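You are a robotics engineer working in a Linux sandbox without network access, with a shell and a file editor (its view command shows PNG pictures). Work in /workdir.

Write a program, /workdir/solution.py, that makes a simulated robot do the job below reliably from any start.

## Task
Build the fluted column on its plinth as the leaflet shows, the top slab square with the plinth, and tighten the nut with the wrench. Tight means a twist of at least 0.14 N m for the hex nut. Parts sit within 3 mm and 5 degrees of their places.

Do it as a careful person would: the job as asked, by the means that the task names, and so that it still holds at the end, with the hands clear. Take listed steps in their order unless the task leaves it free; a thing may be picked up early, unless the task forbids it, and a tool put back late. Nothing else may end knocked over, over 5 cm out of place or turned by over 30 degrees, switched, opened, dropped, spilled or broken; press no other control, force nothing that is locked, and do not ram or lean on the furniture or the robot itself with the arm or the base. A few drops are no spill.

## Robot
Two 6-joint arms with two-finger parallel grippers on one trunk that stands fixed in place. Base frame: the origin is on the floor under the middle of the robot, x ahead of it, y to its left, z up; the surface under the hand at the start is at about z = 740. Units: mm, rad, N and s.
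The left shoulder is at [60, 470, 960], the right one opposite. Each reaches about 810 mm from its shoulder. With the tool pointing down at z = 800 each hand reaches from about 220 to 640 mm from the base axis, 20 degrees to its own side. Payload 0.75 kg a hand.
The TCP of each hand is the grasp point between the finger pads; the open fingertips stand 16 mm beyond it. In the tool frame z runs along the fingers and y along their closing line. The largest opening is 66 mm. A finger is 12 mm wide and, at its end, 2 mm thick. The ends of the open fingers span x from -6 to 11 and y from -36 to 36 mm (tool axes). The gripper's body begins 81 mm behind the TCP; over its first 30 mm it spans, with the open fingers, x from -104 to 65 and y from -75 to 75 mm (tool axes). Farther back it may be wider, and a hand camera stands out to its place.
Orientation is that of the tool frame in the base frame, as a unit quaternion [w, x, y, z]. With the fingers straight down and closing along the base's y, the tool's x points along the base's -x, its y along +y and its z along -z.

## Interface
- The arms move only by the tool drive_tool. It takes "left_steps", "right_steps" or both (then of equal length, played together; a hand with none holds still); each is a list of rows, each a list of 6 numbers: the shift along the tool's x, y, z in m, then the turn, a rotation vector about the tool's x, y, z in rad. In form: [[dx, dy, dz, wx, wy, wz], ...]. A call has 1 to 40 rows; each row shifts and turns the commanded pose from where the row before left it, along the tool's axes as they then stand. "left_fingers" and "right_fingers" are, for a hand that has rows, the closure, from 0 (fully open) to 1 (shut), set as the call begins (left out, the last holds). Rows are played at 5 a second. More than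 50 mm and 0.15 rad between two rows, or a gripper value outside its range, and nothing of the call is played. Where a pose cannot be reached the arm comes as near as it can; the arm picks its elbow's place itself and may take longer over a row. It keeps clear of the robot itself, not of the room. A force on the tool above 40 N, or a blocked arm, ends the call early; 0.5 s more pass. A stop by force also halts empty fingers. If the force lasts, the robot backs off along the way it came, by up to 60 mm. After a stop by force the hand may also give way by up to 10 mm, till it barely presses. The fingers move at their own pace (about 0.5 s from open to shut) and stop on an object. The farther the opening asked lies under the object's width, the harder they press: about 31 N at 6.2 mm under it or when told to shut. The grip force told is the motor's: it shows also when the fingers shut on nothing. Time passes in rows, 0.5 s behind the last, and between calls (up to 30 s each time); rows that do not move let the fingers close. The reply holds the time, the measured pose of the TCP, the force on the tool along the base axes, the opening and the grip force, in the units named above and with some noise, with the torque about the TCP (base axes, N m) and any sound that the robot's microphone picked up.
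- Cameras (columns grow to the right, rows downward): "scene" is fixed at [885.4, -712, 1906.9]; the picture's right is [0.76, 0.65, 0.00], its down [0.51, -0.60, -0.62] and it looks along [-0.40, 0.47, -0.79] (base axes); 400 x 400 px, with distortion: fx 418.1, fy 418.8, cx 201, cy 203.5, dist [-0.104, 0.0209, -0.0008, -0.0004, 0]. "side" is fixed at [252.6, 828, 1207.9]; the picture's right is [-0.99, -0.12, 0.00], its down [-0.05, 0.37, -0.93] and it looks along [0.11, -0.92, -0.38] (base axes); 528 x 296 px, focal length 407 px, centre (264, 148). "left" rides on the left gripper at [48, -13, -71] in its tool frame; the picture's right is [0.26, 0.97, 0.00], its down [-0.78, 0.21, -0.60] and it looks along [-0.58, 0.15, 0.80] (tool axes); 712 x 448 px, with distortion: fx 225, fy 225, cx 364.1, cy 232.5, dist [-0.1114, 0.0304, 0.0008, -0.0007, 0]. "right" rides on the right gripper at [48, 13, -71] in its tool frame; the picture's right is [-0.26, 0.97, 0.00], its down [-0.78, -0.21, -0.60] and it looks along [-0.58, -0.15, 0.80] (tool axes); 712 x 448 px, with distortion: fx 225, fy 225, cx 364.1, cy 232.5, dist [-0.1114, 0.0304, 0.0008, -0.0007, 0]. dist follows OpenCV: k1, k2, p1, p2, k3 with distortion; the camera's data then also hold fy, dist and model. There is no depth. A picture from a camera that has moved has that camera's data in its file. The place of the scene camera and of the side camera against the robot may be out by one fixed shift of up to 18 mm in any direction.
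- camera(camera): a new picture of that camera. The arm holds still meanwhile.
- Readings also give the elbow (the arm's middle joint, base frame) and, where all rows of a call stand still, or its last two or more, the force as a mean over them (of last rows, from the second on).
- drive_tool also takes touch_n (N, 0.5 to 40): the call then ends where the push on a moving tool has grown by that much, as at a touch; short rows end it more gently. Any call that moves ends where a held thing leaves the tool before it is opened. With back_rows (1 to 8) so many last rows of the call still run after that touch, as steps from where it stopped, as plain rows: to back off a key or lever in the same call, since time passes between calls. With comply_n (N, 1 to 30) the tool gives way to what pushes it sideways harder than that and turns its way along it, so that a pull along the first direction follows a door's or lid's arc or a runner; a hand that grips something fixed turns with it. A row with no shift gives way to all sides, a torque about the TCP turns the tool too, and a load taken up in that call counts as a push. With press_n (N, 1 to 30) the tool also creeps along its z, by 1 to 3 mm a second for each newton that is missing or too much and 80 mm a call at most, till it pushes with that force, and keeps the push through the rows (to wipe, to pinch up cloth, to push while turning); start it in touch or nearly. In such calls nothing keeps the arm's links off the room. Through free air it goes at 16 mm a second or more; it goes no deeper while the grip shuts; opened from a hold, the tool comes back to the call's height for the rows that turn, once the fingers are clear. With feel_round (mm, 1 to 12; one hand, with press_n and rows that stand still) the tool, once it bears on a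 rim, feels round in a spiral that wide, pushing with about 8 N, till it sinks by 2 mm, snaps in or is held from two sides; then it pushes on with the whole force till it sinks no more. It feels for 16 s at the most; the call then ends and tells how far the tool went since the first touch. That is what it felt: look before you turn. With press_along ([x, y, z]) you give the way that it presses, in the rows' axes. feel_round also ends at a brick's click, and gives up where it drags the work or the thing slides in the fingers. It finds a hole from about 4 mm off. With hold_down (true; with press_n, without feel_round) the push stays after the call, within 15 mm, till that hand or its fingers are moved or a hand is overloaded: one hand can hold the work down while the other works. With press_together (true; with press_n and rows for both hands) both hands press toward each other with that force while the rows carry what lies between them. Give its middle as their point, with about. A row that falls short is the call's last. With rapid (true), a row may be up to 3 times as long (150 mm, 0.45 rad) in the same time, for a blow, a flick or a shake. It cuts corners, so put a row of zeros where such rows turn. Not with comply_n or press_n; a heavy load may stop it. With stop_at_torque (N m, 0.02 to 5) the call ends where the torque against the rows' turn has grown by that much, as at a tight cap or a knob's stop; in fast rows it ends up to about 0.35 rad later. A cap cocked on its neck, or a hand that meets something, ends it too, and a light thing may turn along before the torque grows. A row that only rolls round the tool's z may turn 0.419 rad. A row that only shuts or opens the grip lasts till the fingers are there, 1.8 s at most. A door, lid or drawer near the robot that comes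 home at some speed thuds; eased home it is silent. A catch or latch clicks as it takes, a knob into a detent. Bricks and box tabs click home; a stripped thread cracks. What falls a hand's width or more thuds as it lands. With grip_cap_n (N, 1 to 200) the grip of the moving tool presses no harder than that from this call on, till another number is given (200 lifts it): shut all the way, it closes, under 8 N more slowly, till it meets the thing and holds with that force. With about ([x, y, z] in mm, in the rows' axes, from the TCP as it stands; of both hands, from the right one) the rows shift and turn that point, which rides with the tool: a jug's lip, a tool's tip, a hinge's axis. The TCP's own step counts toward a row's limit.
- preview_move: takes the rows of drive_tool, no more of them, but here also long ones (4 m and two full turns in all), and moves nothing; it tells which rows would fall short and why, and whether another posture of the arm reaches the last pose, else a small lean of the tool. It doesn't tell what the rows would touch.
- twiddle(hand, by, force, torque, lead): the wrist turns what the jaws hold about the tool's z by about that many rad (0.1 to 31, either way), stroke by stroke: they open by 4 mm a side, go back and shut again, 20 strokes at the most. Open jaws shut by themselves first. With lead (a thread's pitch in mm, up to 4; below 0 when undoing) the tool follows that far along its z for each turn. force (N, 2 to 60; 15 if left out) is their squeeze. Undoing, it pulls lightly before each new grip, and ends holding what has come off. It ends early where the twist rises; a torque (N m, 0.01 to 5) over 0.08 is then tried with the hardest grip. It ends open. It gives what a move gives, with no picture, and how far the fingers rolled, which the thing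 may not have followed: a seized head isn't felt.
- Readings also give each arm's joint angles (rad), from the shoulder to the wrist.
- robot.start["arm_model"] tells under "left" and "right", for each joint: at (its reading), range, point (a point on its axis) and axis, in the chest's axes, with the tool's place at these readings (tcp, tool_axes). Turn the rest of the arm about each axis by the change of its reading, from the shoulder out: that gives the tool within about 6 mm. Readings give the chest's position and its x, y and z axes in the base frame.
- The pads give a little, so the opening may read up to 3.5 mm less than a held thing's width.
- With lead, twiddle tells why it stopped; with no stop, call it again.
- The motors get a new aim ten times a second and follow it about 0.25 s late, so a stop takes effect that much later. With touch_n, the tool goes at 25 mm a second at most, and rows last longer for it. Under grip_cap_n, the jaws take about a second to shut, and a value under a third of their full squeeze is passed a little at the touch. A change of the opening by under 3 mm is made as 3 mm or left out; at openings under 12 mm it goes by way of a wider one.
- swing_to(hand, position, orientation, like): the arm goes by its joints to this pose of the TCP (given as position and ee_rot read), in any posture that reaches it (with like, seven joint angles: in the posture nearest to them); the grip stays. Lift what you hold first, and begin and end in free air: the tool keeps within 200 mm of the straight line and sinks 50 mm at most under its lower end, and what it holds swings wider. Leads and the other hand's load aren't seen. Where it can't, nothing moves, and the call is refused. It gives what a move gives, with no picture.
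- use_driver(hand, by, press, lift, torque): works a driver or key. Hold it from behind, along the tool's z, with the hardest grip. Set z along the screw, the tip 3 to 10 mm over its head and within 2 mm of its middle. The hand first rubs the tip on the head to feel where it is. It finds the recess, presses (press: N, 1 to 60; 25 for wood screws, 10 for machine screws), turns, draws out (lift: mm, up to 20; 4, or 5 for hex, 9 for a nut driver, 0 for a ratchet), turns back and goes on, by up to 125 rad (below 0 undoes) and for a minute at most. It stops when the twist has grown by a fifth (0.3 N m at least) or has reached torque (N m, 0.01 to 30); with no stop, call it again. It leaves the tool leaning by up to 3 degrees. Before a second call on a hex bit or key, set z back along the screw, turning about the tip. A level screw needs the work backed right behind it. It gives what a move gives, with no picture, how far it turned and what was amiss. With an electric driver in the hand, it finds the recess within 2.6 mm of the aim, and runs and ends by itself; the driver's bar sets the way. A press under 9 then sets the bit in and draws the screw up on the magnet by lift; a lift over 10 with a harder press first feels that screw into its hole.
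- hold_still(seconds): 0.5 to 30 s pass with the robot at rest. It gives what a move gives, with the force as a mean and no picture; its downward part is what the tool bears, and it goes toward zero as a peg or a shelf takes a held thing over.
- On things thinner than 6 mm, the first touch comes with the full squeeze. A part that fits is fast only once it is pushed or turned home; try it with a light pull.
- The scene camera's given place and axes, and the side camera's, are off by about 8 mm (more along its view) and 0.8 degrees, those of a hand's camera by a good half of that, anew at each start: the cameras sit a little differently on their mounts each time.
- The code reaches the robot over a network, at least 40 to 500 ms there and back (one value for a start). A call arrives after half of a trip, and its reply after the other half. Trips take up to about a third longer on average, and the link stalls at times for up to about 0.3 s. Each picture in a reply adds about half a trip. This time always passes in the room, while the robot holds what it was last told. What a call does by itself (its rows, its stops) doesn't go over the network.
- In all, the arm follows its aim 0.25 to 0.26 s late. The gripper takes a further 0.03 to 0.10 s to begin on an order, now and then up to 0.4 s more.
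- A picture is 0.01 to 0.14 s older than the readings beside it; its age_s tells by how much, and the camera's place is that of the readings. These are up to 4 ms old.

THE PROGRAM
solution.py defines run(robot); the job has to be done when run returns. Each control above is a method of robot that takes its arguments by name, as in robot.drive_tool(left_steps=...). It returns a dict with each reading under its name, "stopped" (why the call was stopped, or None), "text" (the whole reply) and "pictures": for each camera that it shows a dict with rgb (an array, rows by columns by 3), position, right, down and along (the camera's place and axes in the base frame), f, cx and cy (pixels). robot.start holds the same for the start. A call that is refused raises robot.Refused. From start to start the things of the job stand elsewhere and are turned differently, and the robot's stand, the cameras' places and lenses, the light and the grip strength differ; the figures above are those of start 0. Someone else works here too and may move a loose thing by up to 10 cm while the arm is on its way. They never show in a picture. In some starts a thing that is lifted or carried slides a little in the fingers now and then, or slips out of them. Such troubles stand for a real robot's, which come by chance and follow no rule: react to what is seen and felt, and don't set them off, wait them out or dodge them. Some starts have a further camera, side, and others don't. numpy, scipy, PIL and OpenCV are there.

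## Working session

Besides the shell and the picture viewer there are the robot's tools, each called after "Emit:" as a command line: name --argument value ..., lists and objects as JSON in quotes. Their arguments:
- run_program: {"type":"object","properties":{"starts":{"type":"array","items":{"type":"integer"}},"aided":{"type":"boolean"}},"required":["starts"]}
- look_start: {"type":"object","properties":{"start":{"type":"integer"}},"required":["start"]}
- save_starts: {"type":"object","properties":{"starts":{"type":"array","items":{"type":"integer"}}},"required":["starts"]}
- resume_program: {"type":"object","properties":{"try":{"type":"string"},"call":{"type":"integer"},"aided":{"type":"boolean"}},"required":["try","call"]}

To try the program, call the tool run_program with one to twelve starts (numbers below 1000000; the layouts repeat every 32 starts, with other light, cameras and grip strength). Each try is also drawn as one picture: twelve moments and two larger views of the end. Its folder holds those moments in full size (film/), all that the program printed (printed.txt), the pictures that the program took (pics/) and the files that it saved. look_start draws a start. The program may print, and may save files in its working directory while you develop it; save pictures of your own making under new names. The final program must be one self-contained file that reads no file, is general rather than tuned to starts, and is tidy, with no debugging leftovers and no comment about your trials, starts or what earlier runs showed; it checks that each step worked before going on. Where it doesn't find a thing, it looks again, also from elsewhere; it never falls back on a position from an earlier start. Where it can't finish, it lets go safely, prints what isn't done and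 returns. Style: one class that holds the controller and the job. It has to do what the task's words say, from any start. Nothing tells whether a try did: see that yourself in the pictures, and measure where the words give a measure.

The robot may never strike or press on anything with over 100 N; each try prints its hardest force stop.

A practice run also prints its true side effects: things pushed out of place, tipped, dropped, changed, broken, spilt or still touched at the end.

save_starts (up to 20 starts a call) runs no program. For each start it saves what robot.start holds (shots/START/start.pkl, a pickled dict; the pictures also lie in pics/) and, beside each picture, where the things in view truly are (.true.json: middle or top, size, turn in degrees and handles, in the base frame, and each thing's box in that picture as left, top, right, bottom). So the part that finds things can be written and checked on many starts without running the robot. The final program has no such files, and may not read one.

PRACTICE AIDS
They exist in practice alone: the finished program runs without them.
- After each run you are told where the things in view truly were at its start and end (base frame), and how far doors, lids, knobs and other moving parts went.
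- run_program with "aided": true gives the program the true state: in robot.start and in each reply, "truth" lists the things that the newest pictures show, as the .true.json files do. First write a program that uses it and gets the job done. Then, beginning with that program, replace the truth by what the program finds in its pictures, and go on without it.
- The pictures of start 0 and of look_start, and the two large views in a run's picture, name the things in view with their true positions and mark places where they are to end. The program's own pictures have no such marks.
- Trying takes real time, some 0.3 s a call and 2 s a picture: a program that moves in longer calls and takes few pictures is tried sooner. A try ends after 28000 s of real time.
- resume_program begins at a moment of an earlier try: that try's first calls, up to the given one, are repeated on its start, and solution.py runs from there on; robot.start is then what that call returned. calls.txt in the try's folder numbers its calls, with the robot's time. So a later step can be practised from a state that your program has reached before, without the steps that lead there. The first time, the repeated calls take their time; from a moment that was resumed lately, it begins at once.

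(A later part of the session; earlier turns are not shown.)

```bash
cd /workdir && cat src/20_plan.py src/80_run.py && sed -n 1,60p src/50_ctrl.py && grep -n "def face" -A48 src/5*.py && cat devlog.py | head -80 && cat t133.py
```

```text
# ---------------------------------------------------------------- room for the arms

def solid(pose, half, rounding=0.0, wall=None):
    """An obstacle: a box with rounded upright edges; with wall, only a shell that thick about its sides."""
    return Record(pose=pose, half=np.array(half, float), rounding=rounding, wall=wall)


def moved(solids, pose):
    return [solid(pose @ s.pose, s.half, s.rounding, s.wall) for s in solids]


def top_of(thing):
    return thing.pose[2, 3] + np.abs(thing.pose[2, :3]) @ thing.half


def distance_to(thing, points):
    local = np.abs((points - thing.pose[:3, 3]) @ thing.pose[:3, :3])
    dx, dy = local[..., 0] - thing.half[0] + thing.rounding, local[..., 1] - thing.half[1] + thing.rounding
    side = np.hypot(np.maximum(dx, 0), np.maximum(dy, 0)) + np.minimum(np.maximum(dx, dy), 0) - thing.rounding
    if thing.wall is not None:
        side = np.abs(side + thing.wall / 2) - thing.wall / 2
    dz = local[..., 2] - thing.half[2]
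    return np.hypot(np.maximum(side, 0), np.maximum(dz, 0)) + np.minimum(np.maximum(side, dz), 0)


def clearances(points, radii, solids, far):
    """How far each ball is from the nearest solid, far at most."""
    flat, radii = points.reshape(-1, 3), np.broadcast_to(radii, points.shape[:-1]).ravel()
    least, x, y, z = np.full(len(flat), float(far)), *flat.T.copy()
    reach = radii + far
    for thing in solids:
        middle, half = thing.pose[:3, 3], np.abs(thing.pose[:3, :3]) @ thing.half
        near = np.nonzero((z - reach < middle[2] + half[2]) & (np.abs(x - middle[0]) < half[0] + reach)
                          & (np.abs(y - middle[1]) < half[1] + reach))[0]
        if len(near):
            least[near] = np.minimum(least[near], distance_to(thing, flat[near]) - radii[near])
    return least.reshape(points.shape[:-1])


def batch_frames(hand, Q):
    """Elbow, wrist and tool axes for many sets of joint angles."""
    s = SIDE[hand]
    upper = STAND[hand][:3, :3] @ turns(2, -s * Q[:, 0]) @ turns(1, Q[:, 1])
    elbow = STAND[hand][:3, 3] + upper @ [ELBOW_OFFSET, 0, UPPER_ARM]
    fore = upper @ turns(1, Q[:, 2])
    wrist = elbow + FOREARM * fore[:, :, 2]
    return elbow, wrist, fore @ turns(2, -s * Q[:, 3]) @ turns(1, Q[:, 4]) @ turns(2, -s * Q[:, 5])


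ARM_SHARES = np.array([0.0, 0.2, 0.35, 0.5, 0.62, 0.74, 0.87, 1.0])
ARM_RADII = np.array([45.0, 35, 35, 38, 42, 42, 42, 42])


def body_points(hand, Q, balls):
    """Centres (one set for each row of Q) and radii of the balls on the tool and along the forearm."""
    elbow, wrist, R = batch_frames(hand, np.atleast_2d(Q))
    tool = wrist[:, None] + (balls[:, :3] + [0, 0, HAND]) @ R.transpose(0, 2, 1)
    arm = elbow[:, None] + (wrist - elbow)[:, None] * ARM_SHARES[:, None]
    return np.concatenate([tool, arm], 1), np.r_[balls[:, 3], ARM_RADII]


def arm_solids(hand, q, width):
    """An arm at these joint angles, as an obstacle for the other."""
    _, upper, elbow, _, _, tool = arm_frames(hand, q)
    return ([solid(upper @ shift(20, 0, 150), (60, 45, 190), 20), solid(elbow @ shift(z=150), (45, 45, 195), 30)]
            + moved([solid(shift(z=-150), (40, 45, 50), 25), solid(shift(z=-92), (30, 78, 20)),
                     solid(shift(-20, 0, -108), (88, 26, 42)), solid(shift(z=-50), (28, width / 2 + 27, 25)),
                     solid(shift(2, 0, -5), (15, width / 2 + 14, 21))], tool))


class Room:
    """What one arm, with its load, has to keep clear of."""

    def __init__(self, hand, balls, solids):
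        self.hand, self.balls = hand, balls
        self.solids = solids + [solid(shift(*SHOULDER[hand] - [0, 0, 60]), (75, 75, 110), 75)]

    def clearance(self, Q, far=45.0):
        """The least distance to anything, at most far, for each set of joint angles."""
        return clearances(*body_points(self.hand, Q, self.balls), self.solids, far).min(1)

    def path(self, start, goal, rng, margin):
        """Waypoints from start to goal; the margin kept dwindles to what the ends have. None if none is found."""
        ends = np.array([start, goal])
        end_points, end_room = body_points(self.hand, ends, self.balls)[0], self.clearance(ends) - 1.0

        def is_free(a, b):
            Q = np.linspace(a, b, int(np.abs(b - a) @ JOINT_LEVERS / 14) + 2)
            for part in (Q[2::4], Q[0::4], Q[1::2]):
                if len(part):
                    points, radii = body_points(self.hand, part, self.balls)
                    gone = np.linalg.norm(points[:, None] - end_points, axis=3)
                    wanted = np.minimum((end_room[:, None] + 0.2 * np.maximum(gone - 12, 0)).min(1), margin)
                    if (clearances(points, radii, self.solids, margin + 1) < wanted).any():
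                        return False
            return (Q[:, 2] - Q[:, 1] < max(MOST_FOLDED, (ends[:, 2] - ends[:, 1]).max() + 0.01)).all()

        if is_free(start, goal):
            return [start, goal]
        trees = [[(start, None)], [(goal, None)]]
        low = np.maximum(ends.min(0) - [0.4, 0.9, 0.7, 0.7, 0.7, 0.5], JOINT_LOW + 0.1)
        high = np.minimum(ends.max(0) + [0.4, 0.2, 0.5, 0.7, 0.7, 0.5], JOINT_HIGH - 0.1)
        low[2], low[4] = max(low[2], 0.45), max(low[4], 0.3)

        def grow(tree, target, stride):
            parent = int(np.argmin(np.abs(np.array([q for q, _ in tree]) - target) @ JOINT_LEVERS))
            q = tree[parent][0]
            step = q + (target - q) * min(1.0, stride / (np.abs(target - q) @ JOINT_LEVERS + 1e-6))
            if not is_free(q, step):
                return False
            tree.append((step, parent))
            return True

        for tree in trees:
            for lift in [0, -0.15, 0.1, 0, 0, 0], [0, -0.4, 0.2, 0, 0, 0], [0, -0.4, 0.55, 0, 0, 0]:
                grow(tree, np.clip(tree[0][0] + lift, low, high), 1e6)
        for attempt in range(500):
            tree, other = trees[attempt % 2], trees[1 - attempt % 2]
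            if ((attempt < 2 or grow(tree, rng.uniform(low, high), rng.choice([60, 200, 600])))
                    and grow(other, tree[-1][0], 1e6)):
                halves = []
                for branch in trees:
                    node, half = len(branch) - 1, []
                    while node is not None:
                        half.append(branch[node][0])
                        node = branch[node][1]
                    halves.append(half)
                return shorten(halves[0][::-1] + halves[1][1:], is_free, rng)
        return None


def shorten(path, is_free, rng):
    for attempt in range(16):
        k = 0
        while attempt % 5 == 0 and k < len(path) - 2:
            if is_free(path[k], path[k + 2]):
                del path[k + 1]
            else:
                k += 1
        if len(path) == 2:
            break
        k, share = rng.integers(1, len(path) - 1), rng.uniform(0.2, 0.8)
        corner = path[k] + (path[k - 1] * share + path[k + 1] * (1 - share) - path[k]) * rng.uniform(0.1, 0.6, 6)
        if is_free(path[k - 1], corner) and is_free(corner, path[k + 1]):
            path[k] = corner
    return path


BACK_OFF, LIFT, TAKE_PLAY, PUT_PLAY = 42.0, 25.0, 6.5, 2.5


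class Station:
    """One hand taking a part from a place, or bringing it there along a way; rates each grasp of the part."""

    def __init__(self, hand, kind, way, solids, play, extra=0.0):
        self.hand, self.kind, self.way, self.solids, self.play = hand, kind, way, solids, play
        tools = np.array(way) @ np.array([hold.tool for hold in kind.grasps])[:, None]
        self.Q = inverse(hand, np.concatenate([tools] + [tools[:, -1:] @ shift(z=-BACK_OFF * k / 3) for k in (1, 2, 3)], 1))
        spare = ease_along(self.Q)
        elbow = np.nan_to_num(self.Q[:, len(way) - 1, 2])
        stretch = 0.2 / np.sin(np.maximum(elbow - 0.196, 0.1) / 2) + (play <= PUT_PLAY) * np.maximum(deg(45) - elbow, 0) / deg(3)
        self.bound = np.where(spare > 0.01, 0.25 / (np.abs(spare) + 0.03) + stretch, np.inf) + extra
        self.costs = {}

    def cost(self, k):
        if k not in self.costs:
            balls = hand_balls(self.hand, self.kind.grasps[k].width + 2 * self.play)
            balls[:, 3] += np.minimum(0.04 * (TIP[2] - balls[:, 2]), 6)
            room = Room(self.hand, balls, self.solids).clearance(self.Q[k], 12).min()
            self.costs[k] = self.bound[k] + 4 / (room + 0.5) if room > 0.3 else np.inf
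        return self.costs[k]


def best_carry(takes, puts, patience=400):
    """The cheapest way to carry a part from one of these stations to one of those, in one grasp; None if none."""
    pairs = [(take, put) for take in takes for put in puts if take.hand == put.hand]
    if not pairs:
        return None
    own = np.array([hold.cost for hold in takes[0].kind.grasps])
    bounds = np.array([take.bound + put.bound + own for take, put in pairs])
    best = None
    for index in np.argsort(bounds, axis=None):
        pair, k = divmod(index, len(own))
        if bounds[pair, k] + 0.7 >= (best.cost if best else np.inf) or patience < 0:
            break
        take, put = pairs[pair]
        patience -= (k not in take.costs) + (take.cost(k) < np.inf and k not in put.costs)
        if take.cost(k) < np.inf and take.cost(k) + put.cost(k) + own[k] < (best.cost if best else np.inf):
            best = Record(cost=take.cost(k) + put.cost(k) + own[k], hand=take.hand, grasp=take.kind.grasps[k],
                          play=take.play, start=take.way[-1], lift=(take.way[0] - take.way[-1])[2, 3], way=put.way, staged=False)
    return best


def carry_costs(takes, choices):
    """The cost of the best carry to each of several lists of stations; a fixed high one where it takes two grasps."""
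    carries = [best_carry(takes, puts, 60) for puts in choices]
    return [min(carry.cost, 12.0) if carry else 12.0 for carry in carries]


def cheapest(stations, count):
    """For each hand and grasp, the least cost among these stations."""
    costs = {hand: np.full(count, np.inf) for hand in SIDE}
    for station in stations:
        for k in np.nonzero(station.bound + 0.3 < costs[station.hand])[0]:
            costs[station.hand][k] = min(costs[station.hand][k], station.cost(k))
    return costs

    def return_spanner(self):
        carry = self.bring(self.loose(SPANNER)[0], [([shift(z=LIFT) @ self.spanner_home] * 2 + [self.spanner_home], 0)])
        self.lower(carry.hand, self.spanner_home)

    # ------------------------------------------------------------ the job as a whole

    def spanner_is_home(self):
        if self.spanner_home is None:
            return True
        return any(part.in_hand is None and np.less(gap(part.pose, self.spanner_home), (25, 0.2)).all() for part in self.loose(SPANNER))

    def steps_left(self):
        """What is still to do, in the leaflet's order: in words, the kind of thing that it takes, and how."""
        methods = {BASE_RING.name: self.fit_base_ring, STAVE.name: self.fit_stave, STRAP.name: self.fit_strap, NUT.name: self.start_nut}
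        steps = [(f"fit the {kind.name}", kind, methods.get(kind.name, functools.partial(self.fit_top_ring, kind)))
                 for kind in LEAFLET_ORDER[1:] for count in range(self.missing(kind) + len(self.loose(kind)))]
        steps += [("run the nut down", NUT, self.run_nut_down)] * (not self.snug)
        steps += [("tighten the nut", SPANNER, self.tighten)] * (not self.tight)
        return steps + [("put the spanner back", SPANNER, self.return_spanner)] * (not self.spanner_is_home())

    def free_hand(self, hand):
        """After a step went wrong: backs the hand out, sets down what it still holds, and parks it."""
        load = self.held[hand]
        if load:
            self.reply = self.robot.hold_still(seconds=1.0)
            if self.width(hand) < 4:
                load.pose, load.in_hand, self.held[hand] = self.tool(hand) @ load.in_hand, None, None
                self.parts.remove(load)
                self.lost.append(load)
        elif self.width(hand) >= 4 and self.reply[hand + "_finger_force"] > 2:
            self.fingers(hand, self.width(hand) + 12, rest=3, grip_cap_n=200)
        with suppress(Trouble):
            self.withdraw(hand)
        if self.held[hand]:
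            with suppress(Trouble):
                self.unload(hand)
        self.park(hand)
        if self.held[hand]:
            raise Trouble(f"the {load.kind.name} could not be set down")
        self.fingers(hand, OPEN, grip_cap_n=200)

    def free_hands(self):
        for hand in sorted(SIDE, key=lambda hand: self.tool(hand)[2, 3]):
            self.free_hand(hand)

    def advance(self):
        """Does the next step, looking over the table first if anything is in doubt."""
        if not self.calibrated:
            self.take_stock(self.calibrate())
        elif self.in_doubt:
            self.free_hands()
            self.take_stock(self.tour(scatter=1.0))
        self.in_doubt, before = False, self.steps_left()
        if not before:
            return
        words, kind, step = before[0]
        if not self.loose(kind) and step != self.run_nut_down:
            raise Trouble(f"no {kind.name} is to be seen")
        step()
        if [words for words, _, _ in self.steps_left()] == [words for words, _, _ in before]:
            self.setbacks += 1
            print(f"Could not {words} this time.")
        else:
            self.setbacks = 0

    def build(self):
        for attempt in range(MOST_STEPS):
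            if not (self.steps_left() or self.in_doubt) or self.setbacks > MOST_SETBACKS or self.reply["t"] > MOST_SECONDS:
                break
            try:
                self.advance()
            except Exception as trouble:
                self.setbacks, self.in_doubt = self.setbacks + 1, True
                print(f"Looking again, because {trouble}.")
        for attempt in range(3):
            with suppress(Exception):
                self.free_hands()
                break
        left = dict.fromkeys(words for words, _, _ in self.steps_left())
        print("Not done: " + ", ".join(left) + "." if left else "The column is built and its nut is tight.")


def run(robot):
    ColumnBuilder(robot).build()


# ---------------------------------------------------------------- the controller and the job

class Trouble(Exception):
    """A step that did not work out."""


class Part:
    """A thing of the job: where it is, or how it sits in a hand; fitted is its place in the column, once it is there."""

    def __init__(self, kind, pose):
        self.kind, self.pose, self.in_hand, self.fitted = kind, pose, None, None


STILL, ROW_UNITS = [0.0] * 6, np.array([1000, 1000, 1000, 1, 1, 1])
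SEEN, AT_REST = 0.35, [1.2, 1.2, 1.5, 0.02, 0.02, 0.04]
MOST_STEPS, MOST_SETBACKS, MOST_SECONDS = 45, 6, 3000
SPOTS = np.array([(x, y) for x in range(230, 760, 45) for y in range(-600, 601, 45)], float)
AWKWARD, LIGHT_GRIP, NUT_CLEAR, HANGING = 6.0, 5.0, 28.0, 35.0
ROLL_STIFFNESS, ROLL_FRICTION = 10.4, 0.03
# The nut counts as tight once the spanner has turned it this far from finger-tight and this twist (N m) is felt.
TIGHT_TURN, TIGHT = deg(84), 0.16
# The jaw's turn against the nut's axes as it slides on, its play there, its height over the strap, and its place between strokes.
FLATS, PLAY, JAW_RISE, BESIDE = deg(31.5), deg(2.5), 0.7, shift(-22, 0, 6)
# Stages of slipping a ring over the tenons: the arc of their rim that it covers (degrees from the fingers), and which way
# and how far (mm) it is pushed meanwhile.  Rolling passes one side at a time; the slab has no room to tilt enough for that.
ROLLING = [(112, 248, 180, 6), (112, 238, 95, 3), (45, 235, 75, 3.5), (58, 235, -70, 3), (62, 318, -75, 3.5), (65, 305, 0, 3),
           (40, 320, 0, 3.5)]
STRAIGHT = [(110, 250, 180, 3), (90, 270, 180, 1.5), (48, 312, 0, 0.6)]
SMALLEST_STEP = deg([0.10, 0.06, 0.14, 0.3, 0.25, 0.3])
MOST_LAG = deg([0.3, 0.7, 0.7, 0.6, 0.6, 0.6])
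LANDING_SPREAD = deg([0.06, 0.04, 0.08, 0.18, 0.15, 0.15])
# Poses of the left hand, mirrored for the right: x, y, z, the way it leans, how far, and its roll (degrees).
PARK = (300, 400, 1100, -15, 15, 0)
SURVEY = [(260, 570, 1050, -75, 35, 75), (460, 520, 1110, 120, 0, 135), (370, 440, 1070, 90, 15, -180),
          (520, 80, 1080, -90, 50, 0), (260, 160, 1080, -15, 55, 180), (250, 70, 1060, -15, 5, 15),
          (620, 220, 1070, -45, 30, 180), (580, 480, 1080, -60, 30, -135), (550, 480, 1080, -75, 65, 180),
          (390, 350, 1110, -30, 40, 180)]


def posture(hand, x, y, z, way, lean, roll):
    s = SIDE[hand]
    return inverse(hand, shift(x, y * s, z) @ rot_z(deg(way) * s) @ rot_y(-deg(lean)) @ rot_z(deg(roll) * s) @ DOWN)


def alike(kind, pose):
    return [pose @ rot_z(2 * np.pi * k / kind.turns) for k in range(kind.turns)]


def twins(kind, pose):
    """The poses that look much like this one from above."""
    middle = shift(*kind.mesh.middle)
    flips = [np.eye(4)] + [rot_z(np.pi)] * (kind.turns == 1)
    if kind is STAVE and abs(pose[2, 2]) < 0.7:
        flips += [rot_x(np.pi), rot_y(np.pi)]
    return [pose @ middle @ flip @ inv(middle) for flip in flips]


def propped(kind, pose):
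src/50_ctrl.py:393:    def face(self, hand, point, distance, **wishes):
src/50_ctrl.py-394-        """Takes this hand to a vantage; False if it finds none."""
src/50_ctrl.py-395-        for attempt in range(3):
src/50_ctrl.py-396-            q = self.vantage(hand, np.array(point, float), distance * 1.25 ** attempt, **wishes)
src/50_ctrl.py-397-            if q is not None:
src/50_ctrl.py-398-                with suppress(Trouble):
src/50_ctrl.py-399-                    self.travel(hand, q)
src/50_ctrl.py-400-                    return True
src/50_ctrl.py-401-        return False
src/50_ctrl.py-402-
src/50_ctrl.py-403-    def look_at(self, hand, point, distance, **wishes):
src/50_ctrl.py-404-        return self.picture(hand) if self.face(hand, point, distance, **wishes) else None
src/50_ctrl.py-405-
src/50_ctrl.py-406-    def look_round(self, point, distance, count, elevation):
src/50_ctrl.py-407-        """So many pictures of a point from different sides, by the nearer hand as far as it can take them."""
src/50_ctrl.py-408-        views = []
src/50_ctrl.py-409-        for hand in sorted(SIDE, key=lambda hand: np.linalg.norm(SHOULDER[hand] - point)):
src/50_ctrl.py-410-            for attempt in range(count - len(views)):
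src/50_ctrl.py-411-                self.park(OTHER[hand])
src/50_ctrl.py-412-                views += filter(None, [self.look_at(hand, point, distance, elevation=elevation, unlike=[view.eye for view in views])])
src/50_ctrl.py-413-        return views
src/50_ctrl.py-414-
src/50_ctrl.py-415-    def blockers(self, without=()):
src/50_ctrl.py-416-        return [(part.kind.mesh, part.pose) for part in self.resting(without) + self.fixtures if part.kind is not UNSEEN]

import pickle,time,traceback
np.set_printoptions(precision=2,suppress=True,linewidth=170)
class OutOfTime(BaseException): pass
class Counted:
    cap=1e9
    def __init__(s,robot,n=0): s._r=robot;s.n=n;s.start=robot.start;s.Refused=robot.Refused;s.truth=robot.start.get('truth');s.t=robot.start.get('t',0);s.seen={t['name']:t for t in s.truth or []}
    def __getattr__(s,k):
        f=getattr(s._r,k)
        def g(**a):
            if s.t>s.cap: raise OutOfTime()
            s.n+=1;o=f(**a);s.t=o.get('t',s.t)
            if o.get('stopped') or any('out of reach' in k or 'fall short' in k for k in o): print('   !! call',s.n,k,o.get('stopped'),[k_+': '+str(o[k_])[:150] for k_ in o if 'reach' in k_ or 'short' in k_])
            for k_ in o:
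                if 'sound' in k_ or 'heard' in k_: print('   ~~ call',s.n,k_,o[k_])
            if 'truth' in o and o.get('pictures'):
                s.truth=o['truth']
                for t in s.truth: s.seen[t['name']]=t
            return o
        return g
def pack(views): return [{k:x for k,x in v.__dict__.items() if k not in('tones','clear')} for v in views]

import glob
KIND={'fluted stave':STAVE,'base ring':BASE_RING,'thin neck ring':NECK_RING,'flared ring':FLARED_RING,'square top slab':SLAB,'steel strap':STRAP,'hex nut':NUT,'spanner':SPANNER,'column plinth':PLINTH}
LEAF={0:(607,-260,-7),4:(740,-200,0),38:(700,-275,1),45:(660,-85,5),52:(620,-270,3),63:(700,-140,-3)}
def truth_pose(t):
    k=KIND[t['name']];T=shift(*t['centre'][:2],t['foot_top_z'][0])@rot_z(deg(t['yaw']))
    if k is PLINTH: T=T@rot_z(np.pi/2)
    if k is SPANNER: T=T@shift(76.5,2,1)@rot_z(deg(13.8))
    if k is STAVE and t['tilt']>45: T=shift(*t['centre'])@rot_z(deg(t['yaw']))@rot_y(-np.pi/2)@shift(z=-81)
    return T
def fixtures_for(P,leaf=None):
    x,y,a=leaf or (P[0,3]+200,P[1,3]-220,0)
    return [Part(BOARD,P@shift(-155,30)),Part(RACK,P@shift(-30,240)),Part(LEAFLET,shift(x,y,P[2,3])@rot_z(deg(a))@shift(97))]
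KINDS={k.name:k for k in [*KIND.values(),BOARD,RACK,LEAFLET]};KINDS['unseen']=UNSEEN;UNSEEN.name='unseen'
class _P(pickle.Pickler):
    def persistent_id(s,o): return o.name if isinstance(o,Record) and any(o is k for k in KINDS.values()) else None
class _U(pickle.Unpickler):
    def persistent_load(s,n): return KINDS[n]
def _mk(cls,d):
    o=cls.__new__(cls);o.__dict__.update(d);return o
def save(b,name=None,**extra):
    d={k:v for k,v in b.__dict__.items() if k not in('robot','reply','parts','held','plinth','lost','fixtures','survey') and not callable(v)}
    for k in 'parts','lost','fixtures': d['_'+k]=[dict(p.__dict__) for p in getattr(b,k)]
    d['_held']={h:b.parts.index(p) if p else None for h,p in b.held.items()};d['_stand']=dict(STAND)
    d['_survey']=b.survey and dict(b.survey.__dict__,views=[],layers={},inland=b.survey.inland.astype(np.float16))
    d['_reply']={k:v for k,v in b.reply.items() if k!='pictures'};d['_n']=b.robot.n;d['_extra']=extra
    _P(open(name or 'ck_%d.pkl'%b.robot.n,'wb')).dump(d)
def load(robot,path):
    d=_U(open(path,'rb')).load();n=d.pop('_n');r=Counted(robot,n) if robot else None;b=ColumnBuilder.__new__(ColumnBuilder);b.robot=r
    for k in 'parts','lost','fixtures': setattr(b,k,[_mk(Part,p) for p in d.pop('_'+k)])
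    b.held={h:None if i is None else b.parts[i] for h,i in d.pop('_held').items()};STAND.update(d.pop('_stand'))
    S=d.pop('_survey');b.survey=S and _mk(Survey,dict(S,inland=S['inland'].astype(float)))
    b.plinth=next((p for p in b.parts if p.kind is PLINTH),None);b.reply=d.pop('_reply');b.extra=d.pop('_extra');b.__dict__.update(d);return b
def six(T): return pose_twist(T)*[1,1,1,57.3,57.3,57.3]
def spy(name,after=None,before=None):
    f=getattr(ColumnBuilder,name)
    def g(b,*a,**k):
        pre=before(b,*a,**k) if before else None
        o=f(b,*a,**k)
        if after:
            m=after(b,o,pre,*a,**k)
            if m is not None: print('%4d %5.0fs %-7s'%(b.robot.n,b.robot.t,name),m,flush=True)
        return o
    setattr(ColumnBuilder,name,g)
SHOTS=[]
def _shot(b,o,pre,*a,**k):
    SHOTS.append(dict(n=b.robot.n,local=b.local,view={k:x for k,x in o.__dict__.items() if k not in('tones','clear','rgb')},errors=b.errors,truth=b.robot.truth,
                      parts=[(p.kind.name,p.pose,p.in_hand,[h for h in SIDE if b.held[h] is p],p.fitted) for p in b.parts]))
def true_near(b,part):
    c=apply(inv(b.G)@part.pose,part.kind.mesh.middle);L=[t for t in b.robot.truth or [] if KIND.get(t['name']) is part.kind]
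    if not L: return ''
    t=min(L,key=lambda t:np.linalg.norm(t['centre']-c));return 'TRUE c%s yaw %s tilt %s'%(np.array(t['centre'])-c,t['yaw'],t['tilt'])
TRACK=[]
def _pl_before(b,hand,commands,rest=0,**k): return b.read_joints(hand),b.command[hand].copy(),b.robot.t
def _pl_after(b,o,pre,hand,commands,rest=0,**k):
    TRACK.append(dict(n=b.robot.n,hand=hand,q0=pre[0],c0=pre[1],t0=pre[2],t=b.robot.t,commands=np.array(commands),rest=rest,q=b.read_joints(hand),ok=o,opt=k,aim=b.__dict__.get('_aim'),held=b.held[hand] and b.held[hand].kind.name,F=b.reply[hand+'_contact_force'],M=b.reply[hand+'_wrist_torque'],w=b.width(hand)));b._aim=None
def _tr_before(b,hand,path,*a,**k): b._aim=path[-1]-b.errors[hand][:6]
def dump_track(): pickle.dump(TRACK,open('track.pkl','wb'));pickle.dump(SHOTS,open('shots.pkl','wb'))
def to_file():
from t74 import *
import time
def slot_cost(b,k,near,holds):
    slot=b.plinth.pose@rot_z(k*np.pi/4)@SEATS['stave'][0]
    solids=[s for d in near for s in moved(STAVE.solids,b.plinth.pose@rot_z((k+d)*np.pi/4)@SEATS['stave'][0])]+b.standing(b.loose()+[p for p in b.parts if p.kind is STAVE],sunk=4)
    best=(99,'')
    for drop,extra in ((3,0),(10,1)):
        way=[slot@shift(22,0,34)]*2+[slot@shift(-0.8,0,22),slot@shift(-0.7,0,drop)]
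        for h in SIDE:
            st=Station(h,holds,way,solids,PUT_PLAY,extra)
            for i in np.argsort(st.bound):
                if st.bound[i]+holds.grasps[i].cost<best[0] and st.cost(i)+holds.grasps[i].cost<best[0]: best=(st.cost(i)+holds.grasps[i].cost,'%s%.0f%+.0f'%(h[0],holds.grasps[i].width,np.degrees(holds.grasps[i].lean)))
    return '%4.1f %-7s'%best
for run,ck in ('019_start228',172),('019_start230',96):
  b=load(None,f'runs/{run}/ck_{ck}.pkl')
  old=Record(grasps=grasps((-1.5,0,152),(1,0,0),9.6,70)+STAVE.grasps[30:])
  for name,holds in ('new',STAVE),('old',old):
    t=time.time();print(run,name)
    for k in range(8): print('  ',k*45,*[slot_cost(b,k,n,holds) for n in ([],[-1],[1],[-1,1])])
    print(time.time()-t)
b=load(None,'runs/019_start228/ck_172.pkl')
own=np.array([h.cost for h in STAVE.grasps])
for p in b.loose(STAVE):
    o=[]
    for ign,bes in ((),[]),(b.loose(),[]),(b.loose(),b.column_to_come(STAVE)):
        c=cheapest(b.takes(p,ign,bes),len(own));h=min(c,key=lambda h:(c[h]+own).min());i=(c[h]+own).argmin()
        o.append('%5.1f %s%.0f%+.0f'%((c[h]+own)[i],h[0],STAVE.grasps[i].width,np.degrees(STAVE.grasps[i].lean)))
    print(p.pose[:3,3].round(),'%.0f'%np.degrees(heading(p.pose)),o,b.hemmed_in_later(p))
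```

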